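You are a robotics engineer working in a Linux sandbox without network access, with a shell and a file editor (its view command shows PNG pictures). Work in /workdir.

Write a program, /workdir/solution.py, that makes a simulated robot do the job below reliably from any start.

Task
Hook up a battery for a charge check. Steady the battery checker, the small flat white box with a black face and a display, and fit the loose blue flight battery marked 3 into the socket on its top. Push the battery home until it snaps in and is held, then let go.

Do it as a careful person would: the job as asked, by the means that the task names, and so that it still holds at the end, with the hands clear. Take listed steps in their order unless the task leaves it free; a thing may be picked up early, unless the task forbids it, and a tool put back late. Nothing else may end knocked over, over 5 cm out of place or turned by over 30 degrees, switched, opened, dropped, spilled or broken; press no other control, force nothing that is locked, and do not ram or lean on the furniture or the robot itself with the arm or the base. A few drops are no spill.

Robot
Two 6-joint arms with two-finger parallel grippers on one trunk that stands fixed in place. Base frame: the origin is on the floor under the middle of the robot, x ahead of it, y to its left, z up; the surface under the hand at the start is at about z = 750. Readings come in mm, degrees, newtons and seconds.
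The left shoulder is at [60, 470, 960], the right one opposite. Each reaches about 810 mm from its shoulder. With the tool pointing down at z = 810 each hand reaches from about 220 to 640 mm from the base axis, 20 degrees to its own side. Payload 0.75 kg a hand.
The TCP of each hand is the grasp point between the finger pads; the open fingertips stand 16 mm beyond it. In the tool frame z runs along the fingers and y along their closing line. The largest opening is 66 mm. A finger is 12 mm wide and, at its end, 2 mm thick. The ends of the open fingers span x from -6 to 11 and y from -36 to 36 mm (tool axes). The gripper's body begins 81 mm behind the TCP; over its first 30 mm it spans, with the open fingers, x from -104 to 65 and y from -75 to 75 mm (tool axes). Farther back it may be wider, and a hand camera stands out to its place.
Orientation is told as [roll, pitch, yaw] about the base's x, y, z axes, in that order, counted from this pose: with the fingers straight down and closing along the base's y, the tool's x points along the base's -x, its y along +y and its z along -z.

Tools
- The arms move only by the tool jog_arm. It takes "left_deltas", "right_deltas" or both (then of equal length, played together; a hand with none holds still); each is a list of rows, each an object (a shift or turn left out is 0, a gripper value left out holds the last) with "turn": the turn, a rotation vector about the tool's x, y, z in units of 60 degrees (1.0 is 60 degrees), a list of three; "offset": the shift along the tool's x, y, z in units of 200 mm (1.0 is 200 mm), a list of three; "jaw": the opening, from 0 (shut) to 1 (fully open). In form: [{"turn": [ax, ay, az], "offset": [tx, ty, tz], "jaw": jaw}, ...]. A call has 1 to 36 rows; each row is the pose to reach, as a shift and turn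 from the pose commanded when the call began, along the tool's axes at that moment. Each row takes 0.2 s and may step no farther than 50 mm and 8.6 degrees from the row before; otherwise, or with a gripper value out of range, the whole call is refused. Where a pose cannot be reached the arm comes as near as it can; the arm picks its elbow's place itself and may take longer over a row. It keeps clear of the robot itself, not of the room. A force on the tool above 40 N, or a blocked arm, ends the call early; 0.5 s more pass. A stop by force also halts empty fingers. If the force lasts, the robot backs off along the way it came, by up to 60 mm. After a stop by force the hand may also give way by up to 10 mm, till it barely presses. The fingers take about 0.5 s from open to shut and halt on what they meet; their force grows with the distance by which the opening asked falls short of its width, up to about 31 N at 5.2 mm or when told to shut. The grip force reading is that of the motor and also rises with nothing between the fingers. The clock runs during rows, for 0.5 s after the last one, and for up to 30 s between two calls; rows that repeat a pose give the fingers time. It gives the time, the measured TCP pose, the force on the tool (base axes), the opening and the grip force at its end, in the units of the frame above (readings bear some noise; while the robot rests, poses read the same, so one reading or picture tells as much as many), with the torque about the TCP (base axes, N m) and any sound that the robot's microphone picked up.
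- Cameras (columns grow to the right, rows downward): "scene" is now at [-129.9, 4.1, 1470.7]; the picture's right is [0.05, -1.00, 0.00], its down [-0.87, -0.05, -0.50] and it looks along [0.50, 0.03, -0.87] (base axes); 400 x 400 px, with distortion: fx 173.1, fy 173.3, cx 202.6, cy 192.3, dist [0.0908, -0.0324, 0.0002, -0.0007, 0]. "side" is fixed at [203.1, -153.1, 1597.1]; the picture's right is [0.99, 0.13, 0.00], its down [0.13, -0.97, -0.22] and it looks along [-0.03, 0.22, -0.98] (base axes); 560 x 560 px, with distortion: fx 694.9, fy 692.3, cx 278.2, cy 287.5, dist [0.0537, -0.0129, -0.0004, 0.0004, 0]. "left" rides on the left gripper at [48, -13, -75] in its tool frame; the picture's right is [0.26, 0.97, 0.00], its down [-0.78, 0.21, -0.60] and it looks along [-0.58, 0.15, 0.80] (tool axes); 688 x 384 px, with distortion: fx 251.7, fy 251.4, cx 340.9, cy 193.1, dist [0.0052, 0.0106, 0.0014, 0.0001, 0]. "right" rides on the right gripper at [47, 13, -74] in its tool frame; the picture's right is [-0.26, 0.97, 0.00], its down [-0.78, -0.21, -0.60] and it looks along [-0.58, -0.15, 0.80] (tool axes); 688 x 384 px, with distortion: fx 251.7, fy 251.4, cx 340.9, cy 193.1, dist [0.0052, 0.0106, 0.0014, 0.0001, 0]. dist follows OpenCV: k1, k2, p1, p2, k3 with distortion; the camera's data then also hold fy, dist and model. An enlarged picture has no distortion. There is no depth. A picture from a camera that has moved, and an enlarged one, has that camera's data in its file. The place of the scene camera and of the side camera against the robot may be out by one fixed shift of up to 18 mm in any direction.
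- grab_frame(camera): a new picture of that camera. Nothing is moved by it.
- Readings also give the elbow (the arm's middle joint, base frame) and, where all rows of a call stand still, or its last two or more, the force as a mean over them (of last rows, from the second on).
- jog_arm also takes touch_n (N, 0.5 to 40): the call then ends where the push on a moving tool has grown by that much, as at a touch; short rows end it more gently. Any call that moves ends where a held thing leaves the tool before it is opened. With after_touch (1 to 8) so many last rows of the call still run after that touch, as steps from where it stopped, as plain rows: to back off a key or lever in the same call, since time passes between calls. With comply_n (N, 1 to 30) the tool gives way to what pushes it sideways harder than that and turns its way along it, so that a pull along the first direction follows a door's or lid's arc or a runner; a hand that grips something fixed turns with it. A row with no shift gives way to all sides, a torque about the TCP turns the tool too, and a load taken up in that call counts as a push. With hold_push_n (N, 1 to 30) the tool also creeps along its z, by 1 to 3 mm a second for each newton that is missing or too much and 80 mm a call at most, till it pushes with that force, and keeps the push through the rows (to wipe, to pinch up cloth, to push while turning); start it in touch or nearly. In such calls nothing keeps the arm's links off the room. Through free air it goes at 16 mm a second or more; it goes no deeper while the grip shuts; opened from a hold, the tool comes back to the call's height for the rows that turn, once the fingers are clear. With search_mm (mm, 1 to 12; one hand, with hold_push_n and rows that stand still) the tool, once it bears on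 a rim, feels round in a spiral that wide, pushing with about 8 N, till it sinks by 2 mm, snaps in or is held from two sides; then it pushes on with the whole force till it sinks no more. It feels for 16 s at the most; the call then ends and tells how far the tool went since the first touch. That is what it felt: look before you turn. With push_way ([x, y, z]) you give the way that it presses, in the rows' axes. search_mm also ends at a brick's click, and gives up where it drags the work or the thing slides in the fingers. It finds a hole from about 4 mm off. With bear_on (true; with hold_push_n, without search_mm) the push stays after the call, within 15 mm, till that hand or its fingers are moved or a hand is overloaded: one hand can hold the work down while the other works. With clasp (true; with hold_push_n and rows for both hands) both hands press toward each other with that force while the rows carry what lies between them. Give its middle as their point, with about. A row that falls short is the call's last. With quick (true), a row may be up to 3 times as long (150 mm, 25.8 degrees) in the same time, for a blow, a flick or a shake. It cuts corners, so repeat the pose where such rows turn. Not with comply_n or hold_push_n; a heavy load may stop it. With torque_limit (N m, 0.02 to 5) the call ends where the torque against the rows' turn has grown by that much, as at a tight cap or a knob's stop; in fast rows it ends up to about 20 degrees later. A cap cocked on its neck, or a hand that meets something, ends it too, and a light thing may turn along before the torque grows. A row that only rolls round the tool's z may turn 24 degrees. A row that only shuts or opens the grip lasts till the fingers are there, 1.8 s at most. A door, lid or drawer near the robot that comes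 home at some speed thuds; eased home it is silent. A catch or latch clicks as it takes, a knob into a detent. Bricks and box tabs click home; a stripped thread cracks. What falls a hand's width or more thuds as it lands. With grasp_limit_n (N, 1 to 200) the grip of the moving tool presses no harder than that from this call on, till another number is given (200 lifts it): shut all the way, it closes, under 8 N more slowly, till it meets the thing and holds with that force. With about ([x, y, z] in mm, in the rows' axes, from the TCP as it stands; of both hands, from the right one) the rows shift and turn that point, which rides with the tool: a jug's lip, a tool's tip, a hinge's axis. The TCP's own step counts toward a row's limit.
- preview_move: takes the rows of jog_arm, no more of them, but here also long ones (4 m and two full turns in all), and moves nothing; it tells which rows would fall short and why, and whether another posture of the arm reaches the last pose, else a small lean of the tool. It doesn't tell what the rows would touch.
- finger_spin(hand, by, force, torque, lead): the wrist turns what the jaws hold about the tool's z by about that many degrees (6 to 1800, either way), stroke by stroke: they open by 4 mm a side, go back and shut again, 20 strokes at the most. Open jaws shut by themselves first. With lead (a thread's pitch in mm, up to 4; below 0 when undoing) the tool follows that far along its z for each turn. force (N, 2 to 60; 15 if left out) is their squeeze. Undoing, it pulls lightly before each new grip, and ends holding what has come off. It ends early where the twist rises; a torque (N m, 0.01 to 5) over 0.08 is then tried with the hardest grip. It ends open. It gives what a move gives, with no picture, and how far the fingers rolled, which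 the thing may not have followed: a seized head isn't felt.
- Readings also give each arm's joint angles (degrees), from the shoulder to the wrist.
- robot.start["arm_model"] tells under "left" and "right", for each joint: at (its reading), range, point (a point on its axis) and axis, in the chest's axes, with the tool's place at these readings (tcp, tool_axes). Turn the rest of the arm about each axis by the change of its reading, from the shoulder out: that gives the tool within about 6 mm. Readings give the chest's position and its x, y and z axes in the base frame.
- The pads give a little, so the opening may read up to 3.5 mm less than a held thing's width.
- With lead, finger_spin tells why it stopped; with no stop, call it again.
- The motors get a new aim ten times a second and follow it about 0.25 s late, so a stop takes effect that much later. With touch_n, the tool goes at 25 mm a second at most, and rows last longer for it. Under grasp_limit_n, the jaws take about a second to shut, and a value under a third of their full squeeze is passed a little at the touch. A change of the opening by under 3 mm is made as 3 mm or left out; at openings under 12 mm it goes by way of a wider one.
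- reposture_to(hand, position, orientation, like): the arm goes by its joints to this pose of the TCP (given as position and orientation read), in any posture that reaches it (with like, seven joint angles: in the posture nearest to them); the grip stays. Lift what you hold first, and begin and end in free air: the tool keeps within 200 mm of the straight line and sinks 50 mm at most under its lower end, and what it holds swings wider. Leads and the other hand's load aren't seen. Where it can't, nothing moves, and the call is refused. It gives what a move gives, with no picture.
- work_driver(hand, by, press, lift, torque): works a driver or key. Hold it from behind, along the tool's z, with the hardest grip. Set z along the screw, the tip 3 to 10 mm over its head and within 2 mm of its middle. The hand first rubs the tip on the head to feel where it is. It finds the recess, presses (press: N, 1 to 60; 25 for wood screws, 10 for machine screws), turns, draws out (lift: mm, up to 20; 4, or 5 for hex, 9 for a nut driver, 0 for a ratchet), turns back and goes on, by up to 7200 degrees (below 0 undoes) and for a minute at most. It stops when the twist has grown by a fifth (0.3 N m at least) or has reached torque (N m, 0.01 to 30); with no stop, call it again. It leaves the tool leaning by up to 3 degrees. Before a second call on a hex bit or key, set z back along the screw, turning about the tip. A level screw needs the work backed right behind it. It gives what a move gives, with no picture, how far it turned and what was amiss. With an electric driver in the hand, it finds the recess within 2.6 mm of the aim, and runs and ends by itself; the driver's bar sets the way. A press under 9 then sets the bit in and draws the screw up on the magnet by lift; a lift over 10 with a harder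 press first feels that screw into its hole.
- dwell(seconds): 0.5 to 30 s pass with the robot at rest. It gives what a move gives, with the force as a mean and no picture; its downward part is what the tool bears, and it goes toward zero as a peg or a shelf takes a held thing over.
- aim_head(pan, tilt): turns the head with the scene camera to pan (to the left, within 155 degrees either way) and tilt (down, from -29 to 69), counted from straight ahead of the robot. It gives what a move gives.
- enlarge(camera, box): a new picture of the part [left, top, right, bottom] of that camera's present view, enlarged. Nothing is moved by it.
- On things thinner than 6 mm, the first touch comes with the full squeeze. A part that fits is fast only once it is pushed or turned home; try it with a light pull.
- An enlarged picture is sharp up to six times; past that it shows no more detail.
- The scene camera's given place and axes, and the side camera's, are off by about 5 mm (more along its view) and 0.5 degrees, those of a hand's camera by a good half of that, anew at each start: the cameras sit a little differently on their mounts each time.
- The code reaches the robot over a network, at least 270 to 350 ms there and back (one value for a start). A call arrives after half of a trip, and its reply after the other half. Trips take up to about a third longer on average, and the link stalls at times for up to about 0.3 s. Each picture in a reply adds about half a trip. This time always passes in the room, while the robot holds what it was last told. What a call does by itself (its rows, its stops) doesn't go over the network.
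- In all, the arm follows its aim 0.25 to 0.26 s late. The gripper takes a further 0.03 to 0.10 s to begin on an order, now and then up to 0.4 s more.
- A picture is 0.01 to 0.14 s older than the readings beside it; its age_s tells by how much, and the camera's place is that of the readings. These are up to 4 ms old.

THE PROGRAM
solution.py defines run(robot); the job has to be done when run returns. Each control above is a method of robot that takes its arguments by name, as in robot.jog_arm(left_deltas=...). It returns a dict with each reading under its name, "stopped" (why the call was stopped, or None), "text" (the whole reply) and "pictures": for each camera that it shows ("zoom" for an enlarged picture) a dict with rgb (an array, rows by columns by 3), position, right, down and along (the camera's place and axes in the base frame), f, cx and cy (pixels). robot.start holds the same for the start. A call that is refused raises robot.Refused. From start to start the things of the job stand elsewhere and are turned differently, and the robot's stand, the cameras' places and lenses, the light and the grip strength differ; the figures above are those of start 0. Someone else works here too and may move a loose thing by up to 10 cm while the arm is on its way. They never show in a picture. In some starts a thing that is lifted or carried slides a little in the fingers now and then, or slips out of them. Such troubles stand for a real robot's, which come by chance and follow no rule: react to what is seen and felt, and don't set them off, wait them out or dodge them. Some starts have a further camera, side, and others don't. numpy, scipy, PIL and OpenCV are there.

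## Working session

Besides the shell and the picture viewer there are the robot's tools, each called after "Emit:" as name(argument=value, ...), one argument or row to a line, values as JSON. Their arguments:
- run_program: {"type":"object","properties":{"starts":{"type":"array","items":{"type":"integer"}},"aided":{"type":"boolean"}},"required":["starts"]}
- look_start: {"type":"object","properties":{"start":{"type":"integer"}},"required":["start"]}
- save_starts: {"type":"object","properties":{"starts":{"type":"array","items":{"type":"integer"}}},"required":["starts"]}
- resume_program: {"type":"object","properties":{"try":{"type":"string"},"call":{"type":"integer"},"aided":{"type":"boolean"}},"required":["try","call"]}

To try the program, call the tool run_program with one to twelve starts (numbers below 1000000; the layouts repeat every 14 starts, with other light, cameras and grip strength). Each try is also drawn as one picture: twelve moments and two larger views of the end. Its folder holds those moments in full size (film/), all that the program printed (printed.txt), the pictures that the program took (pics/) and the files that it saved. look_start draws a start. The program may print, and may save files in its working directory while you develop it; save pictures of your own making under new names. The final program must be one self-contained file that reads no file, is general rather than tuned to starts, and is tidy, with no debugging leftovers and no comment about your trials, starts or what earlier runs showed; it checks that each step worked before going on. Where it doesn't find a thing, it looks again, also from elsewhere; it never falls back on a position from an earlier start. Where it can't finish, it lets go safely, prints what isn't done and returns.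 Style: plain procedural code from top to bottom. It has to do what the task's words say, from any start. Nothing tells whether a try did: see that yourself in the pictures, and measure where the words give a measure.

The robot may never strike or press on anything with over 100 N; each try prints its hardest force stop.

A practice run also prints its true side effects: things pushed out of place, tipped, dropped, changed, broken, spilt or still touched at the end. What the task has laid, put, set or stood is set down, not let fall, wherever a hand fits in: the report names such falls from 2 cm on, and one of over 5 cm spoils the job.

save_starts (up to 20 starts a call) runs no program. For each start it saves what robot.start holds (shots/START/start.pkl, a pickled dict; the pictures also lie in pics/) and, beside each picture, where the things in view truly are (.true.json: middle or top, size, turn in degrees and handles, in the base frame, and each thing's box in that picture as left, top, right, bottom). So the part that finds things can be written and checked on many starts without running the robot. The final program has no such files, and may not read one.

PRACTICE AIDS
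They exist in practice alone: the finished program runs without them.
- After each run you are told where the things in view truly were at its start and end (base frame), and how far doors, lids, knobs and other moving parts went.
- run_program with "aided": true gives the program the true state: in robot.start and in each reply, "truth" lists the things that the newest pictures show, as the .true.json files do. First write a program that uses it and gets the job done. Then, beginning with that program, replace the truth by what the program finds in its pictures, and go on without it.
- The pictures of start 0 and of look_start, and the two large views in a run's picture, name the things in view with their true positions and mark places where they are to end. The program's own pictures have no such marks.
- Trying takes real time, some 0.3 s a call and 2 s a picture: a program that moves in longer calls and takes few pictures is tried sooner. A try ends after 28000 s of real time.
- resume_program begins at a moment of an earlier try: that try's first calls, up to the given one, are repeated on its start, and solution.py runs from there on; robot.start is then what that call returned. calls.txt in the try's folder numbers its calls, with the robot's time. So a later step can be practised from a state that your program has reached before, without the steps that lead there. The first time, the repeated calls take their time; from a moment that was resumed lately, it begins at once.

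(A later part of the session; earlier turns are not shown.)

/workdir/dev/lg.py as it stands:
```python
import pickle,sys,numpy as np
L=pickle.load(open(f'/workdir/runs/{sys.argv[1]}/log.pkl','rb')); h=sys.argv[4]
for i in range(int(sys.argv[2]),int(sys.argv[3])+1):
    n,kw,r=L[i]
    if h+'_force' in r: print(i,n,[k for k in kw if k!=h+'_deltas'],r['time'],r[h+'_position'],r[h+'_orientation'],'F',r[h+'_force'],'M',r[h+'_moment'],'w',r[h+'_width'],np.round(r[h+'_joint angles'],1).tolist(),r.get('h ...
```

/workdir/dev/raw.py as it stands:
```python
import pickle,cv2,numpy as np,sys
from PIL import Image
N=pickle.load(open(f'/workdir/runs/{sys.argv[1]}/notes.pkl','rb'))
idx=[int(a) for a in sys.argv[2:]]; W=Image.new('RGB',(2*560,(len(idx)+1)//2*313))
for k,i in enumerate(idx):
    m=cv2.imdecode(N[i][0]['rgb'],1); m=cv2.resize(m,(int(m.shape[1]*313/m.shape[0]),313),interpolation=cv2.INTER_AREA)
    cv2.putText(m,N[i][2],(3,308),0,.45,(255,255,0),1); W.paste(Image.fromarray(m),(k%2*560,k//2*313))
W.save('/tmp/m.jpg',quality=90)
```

```bash
cd /workdir; cat runs/032_start61/trace.txt | grep -vE "scene (C|B0\.[0-2])" | head -75 | sed -E 's/ +/ /g; s/\[ /[/g' | cut -c1-135
```

```text
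-- carry_on c0
2 c3 t0 scene B0.67 [307.1 50.6 750.1] [0. 0. -90.5]
3 c4 t0 scene B0.81 [307.2 51. 750.3] [0. -0. -90.5]
plan right (-90, 0) 31 23 False [-46.3 29.7 31.7] [146.4 -33.4 5.4]
-- grasp c5 left (0, 0)
4 c7 t16 left B0.91 [300.8 54.5 751. ] [-0.2 0.3 -84.5] tip [1.5 7.3 63.9]
5 c9 t19 left B1.00 [301. 54.8 749.7] [-0.4 1.1 -84.5] tip [0.9 0.7 32.5]
6 c11 t22 left B1.00 [301.3 54.8 749.5] [-0.4 1.3 -84.5] tip [-1.5 -0.1 16.8]
touch left [7.5 5.8 3.2 1.3 1.3 1.3] Fz [4 4 5 6 10 11]
7 c18 t31 left B1.00 [301.4 54.6 749.5] [-0.4 1.6 -84.5] tip [0.9 -0.1 1.4]
depth left -1.7
8 c22 t37 left B1.00 [301.2 55.7 750.6] [-0.2 1.7 -84.5] tip [-0.7 0.1 0. ]
9 c25 t42 left B1.00 [301.2 55.8 750.6] [-0.3 1.7 -84.5] tip [-0.4 0.2 1.3]
-- raise_to_carry c27
-- draw_back c30
-- raise_to_carry c31
-- carry_on c33
12 c36 t59 left B0.85 [313.2 283.7 792.6] [0.1 3.4 -61.6] tip [-1.2 -0.7 2.5]
plan right (-90, 0) 31 23 False [-46.3 29.7 31.7] [146.4 -33.4 5.4]
-- set_down c36 ('left', (0, 0)) ('right', (-90, 0))
touch left [5.4 2.6 0.4 -1. -4.6 -6.4 -6.6 -6.7] Fz [2 4 4 5 4 6 8 9]
letgo [0.9 -0.7 0.2] [1.3 -0.5 -1.8] [0.5 1. 3.5] [2.3 -2.2 12.4] [1.8 -1. 33.9]
-- draw_back c52
-- carry_on c54
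15 c57 t99 scene B0.78 [397.4 3.9 750.3] [-0. -0. -4.9]
16 c58 t99 scene B0.81 [397.3 3.6 750.3] [-0. -0. -4.7]
plan right (-90, 0) 31 23 True [-46.3 29.7 31.7] [146.4 -33.4 5.4]
-- grasp c58 right (-90, 0)
17 c61 t113 right B0.93 [394.8 15.5 746.1] [0. 0.9 -6.7] tip [4.4 -13.7 68.9]
18 c63 t117 right B0.90 [391.1 13.5 743.5] [-0.2 1.2 -6.5] tip [3.8 1.7 32.8]
19 c65 t120 right B0.85 [390.4 12.8 743.9] [-0.2 0.6 -6.5] tip [0.7 -1.3 17. ]
touch right [5.6 5.8 6. 5.9 6.1 5.2 5.1] Fz [-2 0 3 2 4 5 10]
20 c73 t130 right B0.81 [389.7 12.2 744.2] [0.2 0.2 -6.5] tip [0.3 -1.1 4.9]
depth right -6.1
21 c77 t136 right B0.80 [390.9 15.9 749.3] [0.5 0. -6.4] tip [-0.6 -4.4 1.8]
-- raise_to_carry c79
 ! 84 ['stopped in row 12 (right hand): the held thing left the tool; the commanded pose is now the measured one']
Setback: the right arm was held up (stopped in row 12 (right hand): the held thing left the tool; the commanded pose is now the measure
-- draw_back c84
-- carry_on c91
24 c94 t166 scene B0.50 [439.7 -133.4 750.3] [-0. 0. 139.5]
25 c95 t166 scene B0.46 [439.8 -133.4 750.1] [-0. 0. 139.4]
plan right (-90, 0) 31 23 True [-46.3 29.7 31.7] [146.4 -33.4 5.4]
-- grasp c95 right (-90, 0)
26 c97 t178 right B0.65 [432.1 -121.9 743.2] [-0.7 1.9 137.5] tip [-3.5 2. 59.5]
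27 c100 t184 right B0.61 [429.6 -121.6 745.2] [-2.3 2.7 137.6] tip [-3.8 -2.6 24.9]
28 c103 t189 right B0.59 [426.8 -123.9 752.5] [-1.9 2.1 137.7] tip [-1.6 -7.3 24. ]
29 c105 t192 right B0.59 [427.2 -124.2 753.2] [-1.4 1.9 137.6] tip [-1.1 -5.1 31.3]
30 c108 t197 right B0.60 [426.4 -124.6 752.5] [-1.4 2.3 137.5] tip [-1.1 -5.5 16.8]
touch right [13.7 13.7 13.6 13.5] Fz [12 16 18 21]
31 c113 t204 right B0.59 [426.3 -124.2 752.2] [-1.5 2.8 137.5] tip [-2.1 -7.3 13.6]
Setback: the right hand has come to rest on something else
-- draw_back c113
-- carry_on c119
36 c124 t219 scene B0.50 [439.7 -133.5 750.3] [-0. 0. 139.4]
37 c125 t219 scene B0.46 [439.8 -133.4 750.1] [-0. 0. 139.4]
plan right (-90, 0) 31 23 True [-46.3 29.7 31.7] [146.4 -33.4 5.4]
-- grasp c125 right (-90, 0)
38 c127 t234 right B0.62 [432. -121.6 743. ] [-1. 1.8 137.4] tip [-3.5 -1. 60.1]
39 c129 t238 right B0.63 [429.4 -121.6 745.4] [-1.4 3.6 137.5] tip [-3.2 -4.7 27.7]
40 c132 t243 right B0.60 [426. -123.8 751.6] [-1.7 3.7 137.6] tip [-3. -8.3 13.5]
41 c135 t248 right B0.60 [425.9 -124. 752.7] [-2.1 4.1 137.4] tip [0.8 -2.4 14.4]
touch right [13.1 13. 12.9 12.7] Fz [10 14 17 20]
42 c140 t255 right B0.60 [426. -123.8 752.2] [-2.1 4.7 137.3] tip [-0.5 -5.1 13.1]
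Setback: the right hand has come to rest on something else
-- draw_back c140
-- carry_on c146
45 c149 t270 scene B0.35 [443.1 -126.2 749.9] [0. -0. 138.7]
48 c152 t270 scene B0.38 [443.5 -127.9 750. ] [-0. -0. 133.5]
49 c153 t270 scene B0.49 [439.7 -133.4 750.2] [-0. 0. 139.5]
plan right (-90, 0) 31 23 True [-46.3 29.7 31.7] [146.4 -33.4 5.4]
-- grasp c153 right (-90, 0)
50 c155 t286 right B0.61 [431.7 -121.5 743.2] [-1. 0.8 137.3] tip [-2.7 -0.2 59.3]
51 c157 t290 right B0.63 [429.4 -121.7 745.2] [-1.4 3.1 137.5] tip [-3.1 -5.3 27.8]
52 c160 t295 right B0.59 [426.2 -124. 752. ] [-1.9 3.2 137.5] tip [-2.6 -7.8 13.4]
```

View /workdir/runs/032_start61/film.png

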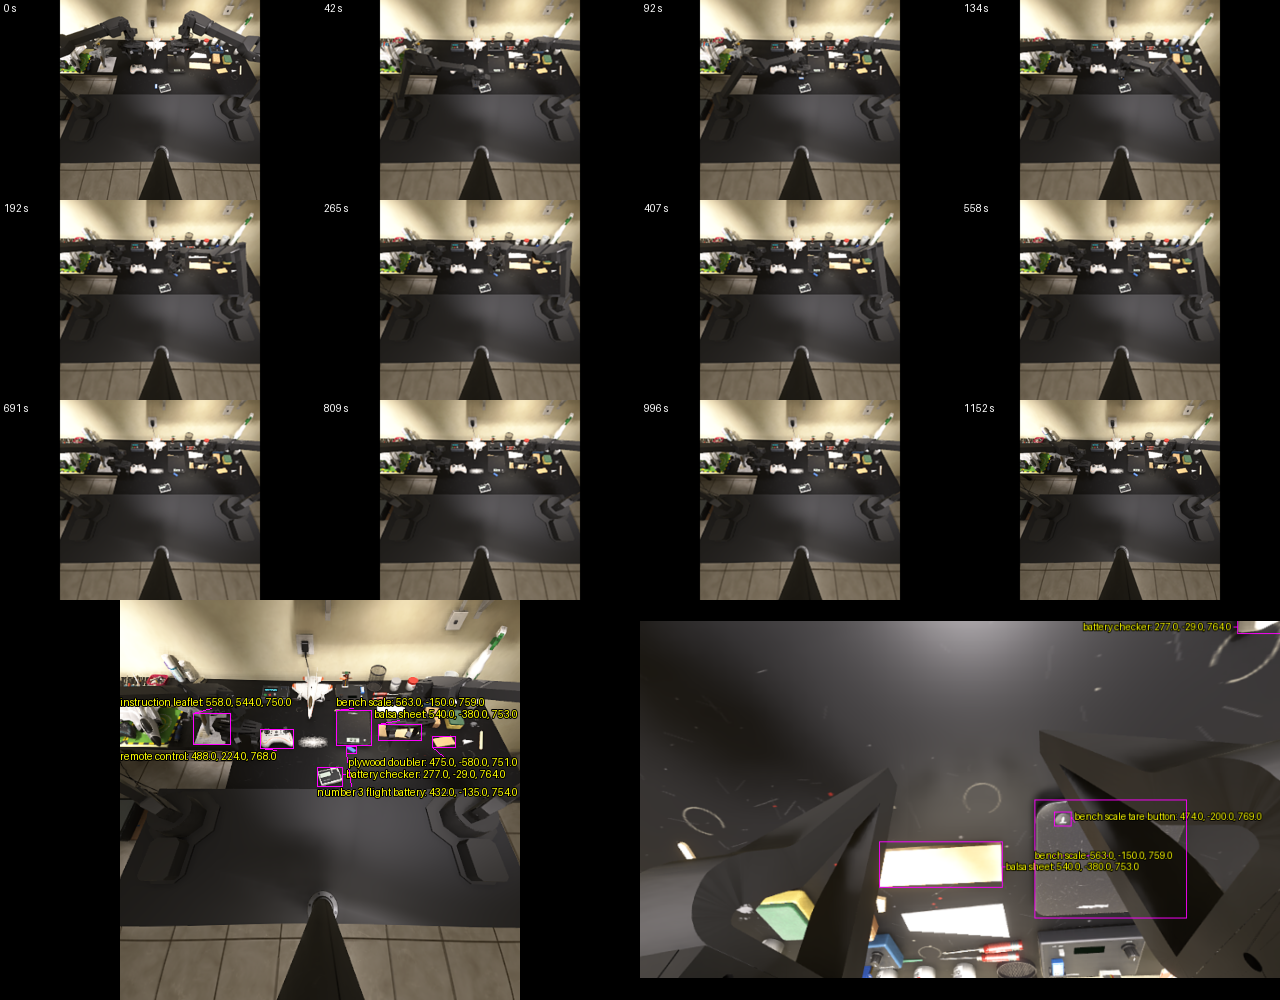

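```bash
cd /workdir; python3 dev/raw.py 032_start61 25 26 31 21; python3 dev/lg.py 032_start61 79 91 right | cut -c1-170
```

```text
79 jog_arm [] 139.8 [390.2, 8.1, 771.4] [-0.3, -0.1, -96.5] F [-14.7, -19.0, 2.5] M [0.23, -0.27, -0.02] w 19.0 [55.3, 61.6, 0.0, 43.6, 0.2, 74.9, 151.6] 
80 jog_arm [] 142.1 [389.0, 6.2, 774.9] [-0.7, -0.9, -96.5] F [-2.7, -3.8, -4.1] M [0.27, -0.23, 0.05] w 19.0 [55.3, 61.6, 0.0, 43.0, 0.2, 76.4, 151.7] 
81 jog_arm [] 144.1 [389.3, 7.0, 779.7] [-0.4, -0.5, -96.4] F [7.4, 9.2, -5.4] M [-0.01, -0.12, 0.03] w 19.0 [55.3, 61.0, 0.0, 43.3, 0.2, 76.3, 151.7] 
82 jog_arm [] 146.8 [389.6, 6.9, 812.4] [-0.6, -0.8, -96.4] F [-3.0, -3.8, -7.4] M [0.28, -0.3, -0.02] w 19.0 [55.3, 58.9, 0.0, 41.0, 0.2, 81.0, 151.7] 
83 jog_arm [] 148.9 [391.0, 8.8, 820.1] [0.0, 0.7, -96.7] F [20.3, 29.5, -2.9] M [-0.39, 0.18, 0.04] w 19.0 [55.2, 57.2, 0.0, 42.8, 0.4, 79.3, 151.8] 
84 jog_arm [] 152.5 [383.9, -154.1, 829.4] [-0.2, 1.3, -107.8] F [2.2, 1.7, 0.6] M [-0.25, 0.26, 0.0] w 0.0 [43.9, 29.0, 0.0, 94.2, 0.9, 55.7, 151.2] 
85 jog_arm [] 153.7 [383.9, -154.1, 829.5] [-0.2, 1.3, -107.8] F [1.8, 1.9, -1.4] M [0.03, -0.03, 0.01] w 0.0 [43.9, 29.0, 0.0, 94.2, 0.9, 55.7, 151.2] 
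86 jog_arm [] 156.2 [383.0, -155.0, 841.4] [-0.2, 1.2, -107.8] F [0.0, 0.0, -8.9] M [0.24, -0.35, 0.02] w 0.0 [44.0, 27.7, 0.0, 93.9, 0.9, 57.5, 151.2] 
87 jog_arm [] 161.9 [331.6, -277.0, 927.8] [0.2, 0.1, 0.0] F [11.1, 9.5, -2.3] M [0.16, -0.39, -0.01] w 0.0 [35.2, 0.8, 0.0, 115.3, 0.3, 64.0, 35.1] 
88 jog_arm [] 162.9 [331.3, -277.3, 927.7] [0.2, 0.1, 0.0] F [11.0, 8.9, -2.2] M [0.19, -0.37, 0.0] w 0.0 [35.2, 0.7, 0.0, 115.3, 0.3, 64.0, 35.0] 
89 reposture_to ['hand', 'like', 'position', 'orientation'] 164.0 [330.8, -278.0, 926.8] [0.1, 0.3, 0.1] F [-1.6, -1.2, 4.2] M [0.05, 0.02, -0.02] w 0.0 [35.2, 0.8, 0.0, 
90 jog_arm ['left_deltas'] 165.3 [330.6, -278.0, 926.5] [0.1, 0.3, 0.1] F [-1.2, -1.2, 3.5] M [0.08, -0.02, -0.03] w 0.0 [35.2, 0.8, 0.0, 115.5, 0.3, 64.0, 34.9] 
91 reposture_to ['hand', 'like', 'position', 'orientation'] 166.4 [330.5, -278.1, 926.3] [0.1, 0.3, 0.1] F [-0.9, -1.0, 2.5] M [0.07, -0.02, 0.01] w 0.0 [35.2, 0.8, 0.0, 
```

View /tmp/m.jpg

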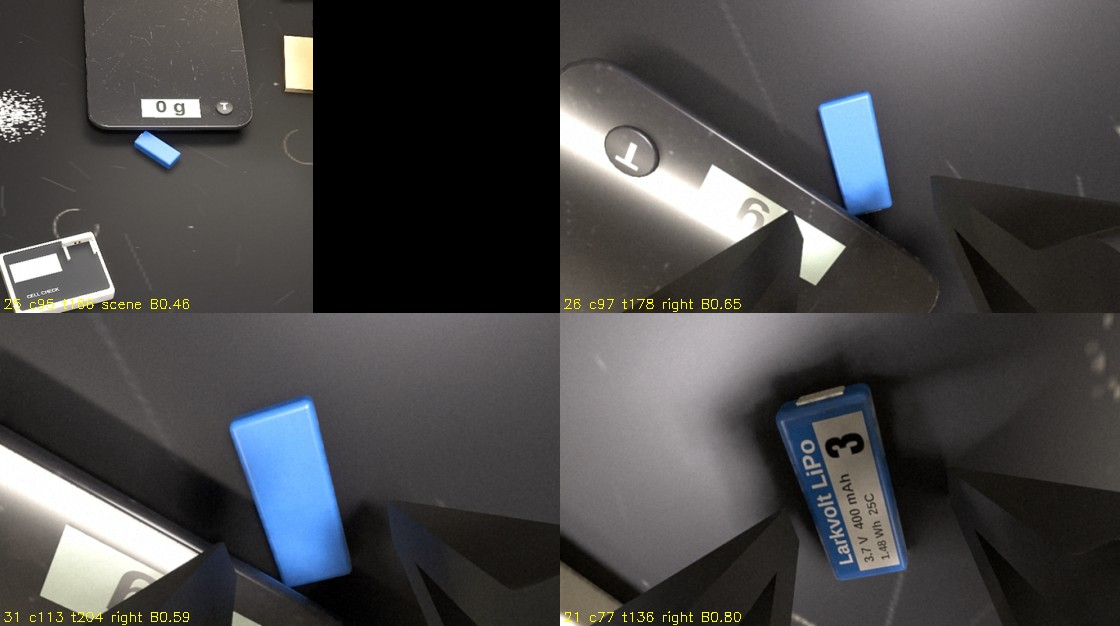

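```bash
cd /workdir; cat dev/n/0_head.py dev/n/1_see.py
```

```text
"""Steadies the battery checker with one hand and fits flight battery 3 into its socket with the other.

Poses are 4 x 4 matrices in millimetres. In the checker's frame the socket lies toward +x and its end wall
toward +y; in the battery's frame the connector points along +y. The arms are soft and read their own
pose only roughly, so every fine move is steered by the camera of the hand that makes it.
"""
from contextlib import suppress

import cv2
import numpy as np
from scipy.spatial.distance import cdist
from scipy.spatial.transform import Rotation

HANDS = ("left", "right")
UP = np.array([0.0, 0.0, 1.0])
DOWN = np.diag([-1.0, 1.0, -1.0])
TIP = np.array([5.0, 0.0, 16.0])
TIP_HALF_WIDTH = 6.0
TIP_CLEARANCE = 1.5
GAPE, WIDEST = 40.0, 66.0

TABLE_Z = 750.0
DECK_EDGE, DECK_TOP = 180.0, 835.0
FACE_Z = 20.0
SOCKET_X, SEAT_Y = 28.0, -2.0
CARRY_HEIGHT, PRESS_DEPTH = 45.0, 8.0

# Prints are flat rectangles (low, high, height, corner, brighter side, layer);
# blocks are rounded boxes (low, high, radius, layer). Layer 0 is brightness and layer 1 is blueness.
CHECKER = {
    "name": "checker", "top": FACE_Z, "radius": 66.0, "grid": 0.6, "least": 0.5,
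    "box": ((-47.5, -35, 0), (47.5, 35, 29)), "play": (20, 20, 20, 1, 1, 8),
    "prints": [((-43.4, -30.9), (43.4, 30.9), FACE_Z, 4.0, -1, 0),
               ((-40.0, -1.0), (6.1, 19.0), FACE_Z + 0.3, 0.8, 1, 0)],
    "blocks": [((-47.5, -35.0, 0.0), (47.5, 35.0, FACE_Z), 4.5, 0),
               ((13.7, 8.0, FACE_Z - 1), (16.7, 22.0, FACE_Z + 4), 1.3, 0),
               ((39.3, 8.0, FACE_Z - 1), (42.3, 22.0, FACE_Z + 4), 1.3, 0),
               ((13.0, 23.0, FACE_Z - 1), (43.0, 28.0, FACE_Z + 9), 1.3, 0)],
}
BATTERY = {
    "name": "battery", "top": 9.0, "radius": 27.0, "grid": 1.2, "least": 0.42,
    "box": ((-10, -23, 0), (10, 23, 9)), "play": (8, 8, 2, 0.5, 0.5, 8),
    "prints": [((-2.35, -19.6), (8.15, 19.6), 9.1, 0.8, 1, 0)],
    "blocks": [((-9.7, -22.5, 0.0), (9.7, 22.5, 9.0), 1.2, 1)],
}
OVERTURNED = dict(BATTERY, prints=[])
ON_EDGE = dict(OVERTURNED, top=19.4, box=((-5, -23, 0), (5, 23, 20)), blocks=[((-4.5, -22.5, 0.0), (4.5, 22.5, 19.4), 1.2, 1)])


class Setback(Exception):
    """A step did not work out, so the hands have to draw back and begin again."""


# Poses

def frame(rotation=None, position=(0, 0, 0)):
    pose = np.eye(4)
    pose[:3, 3] = position
    if rotation is not None:
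        pose[:3, :3] = rotation
    return pose


def turned(x=0.0, y=0.0, z=0.0):
    return Rotation.from_euler("xyz", [x, y, z], degrees=True).as_matrix()


def inverse(pose):
    return np.linalg.inv(pose)


def carried(pose, points):
    return np.asarray(points, float) @ pose[:3, :3].T + pose[:3, 3]


def raised(pose, height):
    return frame(None, UP * height) @ pose


def rotvec(rotation):
    return Rotation.from_matrix(rotation).as_rotvec(degrees=True)


def heading(pose):
    return np.degrees(np.arctan2(pose[1, 0], pose[0, 0]))


def gap(a, b):
    return np.linalg.norm(a[:3, 3] - b[:3, 3]), np.linalg.norm(rotvec(a[:3, :3].T @ b[:3, :3]))


def between(a, b, part):
    turn = Rotation.from_rotvec(rotvec(a[:3, :3].T @ b[:3, :3]) * part, degrees=True).as_matrix()
    return frame(a[:3, :3] @ turn, a[:3, 3] + part * (b[:3, 3] - a[:3, 3]))


def levelled(pose, beyond=0.0):
    """The pose laid flat, if it slants by more than so many degrees."""
    flat = frame(turned(z=heading(pose)), pose[:3, 3])
    return flat if gap(pose, flat)[1] > beyond else pose


def corners(pose, low, high):
    return carried(pose, [(x, y, z) for x in (low[0], high[0]) for y in (low[1], high[1]) for z in (low[2], high[2])])


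def in_socket(y=0.0, z=0.0):
    return frame(None, (SOCKET_X, y, FACE_Z + z))


# Finding the checker and the battery in a picture

def camera_pose(pic):
    axes = Rotation.from_matrix(np.column_stack([pic["right"], pic["down"], pic["along"]]))
    return frame(axes.as_matrix(), pic["position"])


def project(pic, points):
    local = (np.asarray(points, float) - pic["position"]) @ np.column_stack([pic["right"], pic["down"], pic["along"]])
    depth = np.maximum(local[..., 2], 1.0)
    return np.stack([pic["cx"] + pic["f"] * local[..., 0] / depth,
                     pic["cy"] + pic.get("fy", pic["f"]) * local[..., 1] / depth], -1)


def layers(pic):
    rgb = pic["rgb"].astype(np.float32)
    return [rgb[..., 0], 1.5 * np.maximum(0.85 * rgb[..., 2] - rgb[..., 0], 0)]


def sample(image, uv):
    uv = uv.astype(np.float32)
    return cv2.remap(image, uv[..., 0], uv[..., 1], cv2.INTER_LINEAR, borderMode=cv2.BORDER_REPLICATE)


def behind(eye, points, low, high):
    """Which points a box hides from the eye."""
    way = points - eye
    way = np.where(np.abs(way) < 1e-9, 1e-9, way)
    a, b = (np.asarray(low) - eye) / way, (np.asarray(high) - eye) / way
    enter, leave = np.minimum(a, b).max(1), np.maximum(a, b).min(1)
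    return (enter < leave) & (enter < 0.995) & (leave > 0)


def outline(model, eye):
    """Points on the edges that a model shows to the eye, with their directions, brighter sides and layers."""
    unit, lines = np.eye(3), []
    for low, high, z, corner, bright, layer in model["prints"]:
        for along, across in ((0, 1), (1, 0)):
            for side, level in ((1, low[across]), (-1, high[across])):
                start = (low[along] + corner) * unit[along] + level * unit[across] + z * UP
                lines.append((start, along, high[along] - low[along] - 2 * corner, unit[across] * side * bright, layer, None))
    for index, (low, high, radius, layer) in enumerate(model["blocks"]):
        core = np.array([np.add(low, radius), np.subtract(high, radius)])
        for along, b, c in ((0, 1, 2), (1, 2, 0), (2, 0, 1)):
            for i, j in ((0, 0), (0, 1), (1, 0), (1, 1)):
                start, out = core[0].copy(), (2 * i - 1) * unit[b] + (2 * j - 1) * unit[c]
                start[b], start[c] = core[i, b], core[j, c]
                view = eye - start
                if (out[b] * view[b] > 0) != (out[c] * view[c] > 0):
                    normal = view[b] * unit[c] - view[c] * unit[b]
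                    normal *= np.sign(normal @ out) / np.linalg.norm(normal)
                    lines.append((start + radius * normal, along, core[1, along] - core[0, along], -normal, layer, index))
    edges, owners = [], []
    for start, along, length, bright, layer, owner in lines:
        for step in np.linspace(0, length, int(length) + 2):
            edges.append([*(start + step * unit[along]), *unit[along], *bright, layer])
            owners.append(-1 if owner is None else owner)
    edges, owners, shown = np.array(edges), np.array(owners), True
    for index, (low, high, _, _) in enumerate(model["blocks"]):
        shown &= (owners == index) | ~behind(eye, edges[:, :3], low, high)
    edges = edges[shown]
    return edges[:, :3], edges[:, 3:6], edges[:, 6:9], edges[:, 9].astype(int)


def guesses(pic, model, centre, span, headings, count):
    """The best flat placements of a model within span of centre, by matching edge directions in a view from above."""
    grid, radius = model["grid"], model["radius"]
    ticks = np.arange(-span - radius, span + radius, 1 / grid)
    xs, ys = np.meshgrid(centre[0] + ticks, centre[1] + ticks)
    uv = project(pic, np.stack([xs, ys, np.full_like(xs, centre[2] + model["top"])], -1))
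    inside = ((uv > 0) & (uv < np.array(pic["rgb"].shape[1::-1]) - 1)).all(-1)
    pixels = pic["f"] / np.linalg.norm(centre - pic["position"]) / grid
    fields = []
    for image in layers(pic):
        flat = cv2.GaussianBlur(sample(cv2.GaussianBlur(image, (0, 0), 0.4 * pixels + 0.1), uv), (0, 0), 1.1)
        gy, gx = np.gradient(flat)
        fields += [g * inside / (np.hypot(gx, gy) + 6.0) for g in (gx, gy)]
    fields = np.dstack(fields).astype(np.float32)
    size, found = int(2 * radius * grid) + 1, []
    for yaw in headings:
        rotation = turned(z=yaw)
        eye = (pic["position"] - centre) @ rotation
        points, _, bright, layer = outline(model, eye)
        points = eye + (points - eye) * ((model["top"] - eye[2]) / (points[:, 2] - eye[2]))[:, None]
        u, v = np.round(((points @ rotation.T)[:, :2] + radius) * grid).astype(int).clip(0, size - 1).T
        stencil = np.zeros((size, size, 4), np.float32)
        for axis in (0, 1):
            np.add.at(stencil, (v, u, 2 * layer + axis), (bright @ rotation.T)[:, axis] / len(points))
        score = cv2.matchTemplate(fields, stencil, cv2.TM_CCORR)
        for _ in range(2):
            _, best, _, (u, v) = cv2.minMaxLoc(score)
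            found.append((best, yaw, xs[v, u] + radius, ys[v, u] + radius))
            cv2.circle(score, (u, v), int(0.3 * radius * grid), 0, -1)
    poses = []
    for _, yaw, x, y in sorted(found, reverse=True):
        pose = frame(turned(z=yaw), (x, y, centre[2]))
        if len(poses) < count and all(np.any(np.greater(gap(pose, other), (6, 20))) for other in poses):
            poses.append(pose)
    return poses


def edge_offsets(pic, images, model, pose, reach, cover):
    """The model's edge points in view, their normals in the picture and how far the real edges lie along these."""
    eye = carried(inverse(pose), pic["position"])
    points, along, bright, layer = outline(model, eye)
    world = carried(pose, points)
    uv = project(pic, world)
    tangent = project(pic, carried(pose, points + 0.1 * along)) - uv
    tangent /= np.linalg.norm(tangent, axis=1, keepdims=True) + 1e-9
    normal = tangent[:, ::-1] * [1, -1]
    normal *= np.sign(((project(pic, carried(pose, points + 0.1 * bright)) - uv) * normal).sum(1))[:, None]
    seen = ((uv > 3) & (uv < np.array(images[0].shape[::-1]) - 4)).all(1)
    for place, low, high in cover:
        seen &= ~behind(carried(inverse(place), pic["position"]), carried(inverse(place), world), low, high)
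    if seen.sum() < 30:
        return None
    points, uv, tangent, normal, layer = points[seen], uv[seen], tangent[seen], normal[seen], layer[seen]
    scale = pic["f"] / np.linalg.norm(points - eye, axis=1).mean()
    steps = np.linspace(-1, 1, 49) * max(reach * scale, 2.5)
    slope = np.zeros((len(uv), len(steps)), np.float32)
    for index, image in enumerate(images):
        for shift in (-1.5, 0, 1.5):
            line = (uv + shift * tangent)[:, None] + steps[:, None] * normal[:, None]
            rise = sample(image, line + normal[:, None]) - sample(image, line - normal[:, None])
            slope += rise * (layer == index)[:, None] / 3
    inner = slope[:, 1:-1]
    peaks = (inner >= slope[:, :-2]) & (inner > slope[:, 2:]) & (inner > 6)
    merit = peaks * np.sqrt(np.abs(inner)) * (1 - 0.5 * np.abs(steps[1:-1]) / steps[-1])
    best, rows = merit.argmax(1) + 1, np.arange(len(uv))
    before, at, after = (slope[rows, best + k] for k in (-1, 0, 1))
    fine = np.clip((before - after) / np.minimum(2 * (before - 2 * at + after), -1e-6), -0.5, 0.5)
    return points, uv, normal, steps[best] + fine * (steps[1] - steps[0]), peaks.any(1), scale, seen.mean()


def refine(pic, model, guess, play, cover=(), reaches=(5, 3.5, 2.5, 1.5, 1, 0.7, 0.7), needed=0.4):
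    """Fits a model's edges to a picture, within play (mm, degrees) of the guess. Gives the pose and the share
    of the edges that fit, which is marked down where less than the needed part of them is in view."""
    images = [cv2.GaussianBlur(image, (0, 0), 0.8) for image in layers(pic)]
    shift, prior = np.zeros(6), 1 / np.square(play)

    def pose_at(change):
        return guess @ frame(Rotation.from_rotvec(change[3:], degrees=True).as_matrix(), change[:3])

    def errors_at(change):
        return ((project(pic, carried(pose_at(change), points)) - uv) * normal).sum(1) - offset

    for reach in reaches:
        measured = edge_offsets(pic, images, model, pose_at(shift), reach, cover)
        if measured is None:
            return guess, 0.0
        points, uv, normal, offset, found, scale, in_view = measured
        errors = errors_at(shift)
        jacobian = np.column_stack([(errors_at(shift + 0.01 * unit) - errors) / 0.01 for unit in np.eye(6)])
        step, width = np.zeros(6), max(0.25 * reach * scale, 0.5)
        for _ in range(6):
            weight = found / (1 + ((errors + jacobian @ step) / width) ** 2) ** 2 / (4 * width) ** 2
            step = -np.linalg.solve(jacobian.T @ (weight[:, None] * jacobian) + np.diag(prior),
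                                    jacobian.T @ (weight * errors) + prior * shift)
        shift += step
    fitting = found & (np.abs(errors_at(shift)) < max(0.35 * scale, 0.8))
    return pose_at(shift), fitting.mean() * min(1.0, in_view / needed)


def locate(pic, model, expect, span, cover=(), tilt=3.0):
    """The fit of a model where it is expected, or a clearly better one within span of that or at a slant."""
    best = refine(pic, model, expect, (8, 8, 8, tilt, tilt, 8), cover)
    to_beat = best[1] + 0.1
    for height in (0, -12, 12):
        if to_beat > 0.85:
            break
        for guess in guesses(pic, model, expect[:3, 3] + height * UP, span, heading(expect) + np.arange(-15, 16, 5), 3):
            fit = refine(pic, model, guess, (8, 8, 8, 3, 3, 8), cover)
            if fit[1] > to_beat:
                best, to_beat = fit, fit[1]
    if model is not CHECKER and 0.3 < best[1] < 0.8:
        top = frame(None, model["top"] * UP)
        slants = [turned(x=x) for x in (-28, -14, 14, 28)] + [turned(y=y) for y in (-15, 15)]
        fits = [refine(pic, model, best[0] @ top @ frame(slant) @ inverse(top), (8, 8, 8, 8, 8, 8), cover) for slant in slants]
        best = max([best] + [fit for fit in fits if fit[1] > best[1] + 0.12], key=lambda fit: fit[1])
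    return best


def blueness(pic, battery, x, z):
    """How blue a line along the battery looks: about 0 on the white label and 0.4 on the bare wrap."""
    uv = project(pic, carried(battery, [(x, y, z) for y in np.linspace(-17, 17, 18)]))
    red, _, blue = sample(pic["rgb"], uv[None])[0].astype(float).T
    return np.mean((blue - red) / (blue + red + 10))


def colours_fit(pic, model, pose):
    """Whether a battery's upper side has its label where the model has it, or is bare where the model is."""
    band, label = (blueness(pic, pose, side * model["box"][1][0] / 2, model["top"]) for side in (-1, 1))
    return label < min(band - 0.03, 0.2) if model["prints"] else min(band, label) > 0.14


def display_lit(pic, checker):
    """Whether dark figures stand on the checker's pale display, as they do while a battery is connected."""
    ys, xs = np.mgrid[0:18:0.25, -39:5:0.25]
    patch = sample(layers(pic)[0], project(pic, carried(checker, np.stack([xs, ys, np.full_like(xs, FACE_Z)], -1))))
    ground = cv2.morphologyEx(patch, cv2.MORPH_CLOSE, np.ones((21, 21)))
    return np.mean(ground - patch > 0.25 * ground + 12) > 0.085
```

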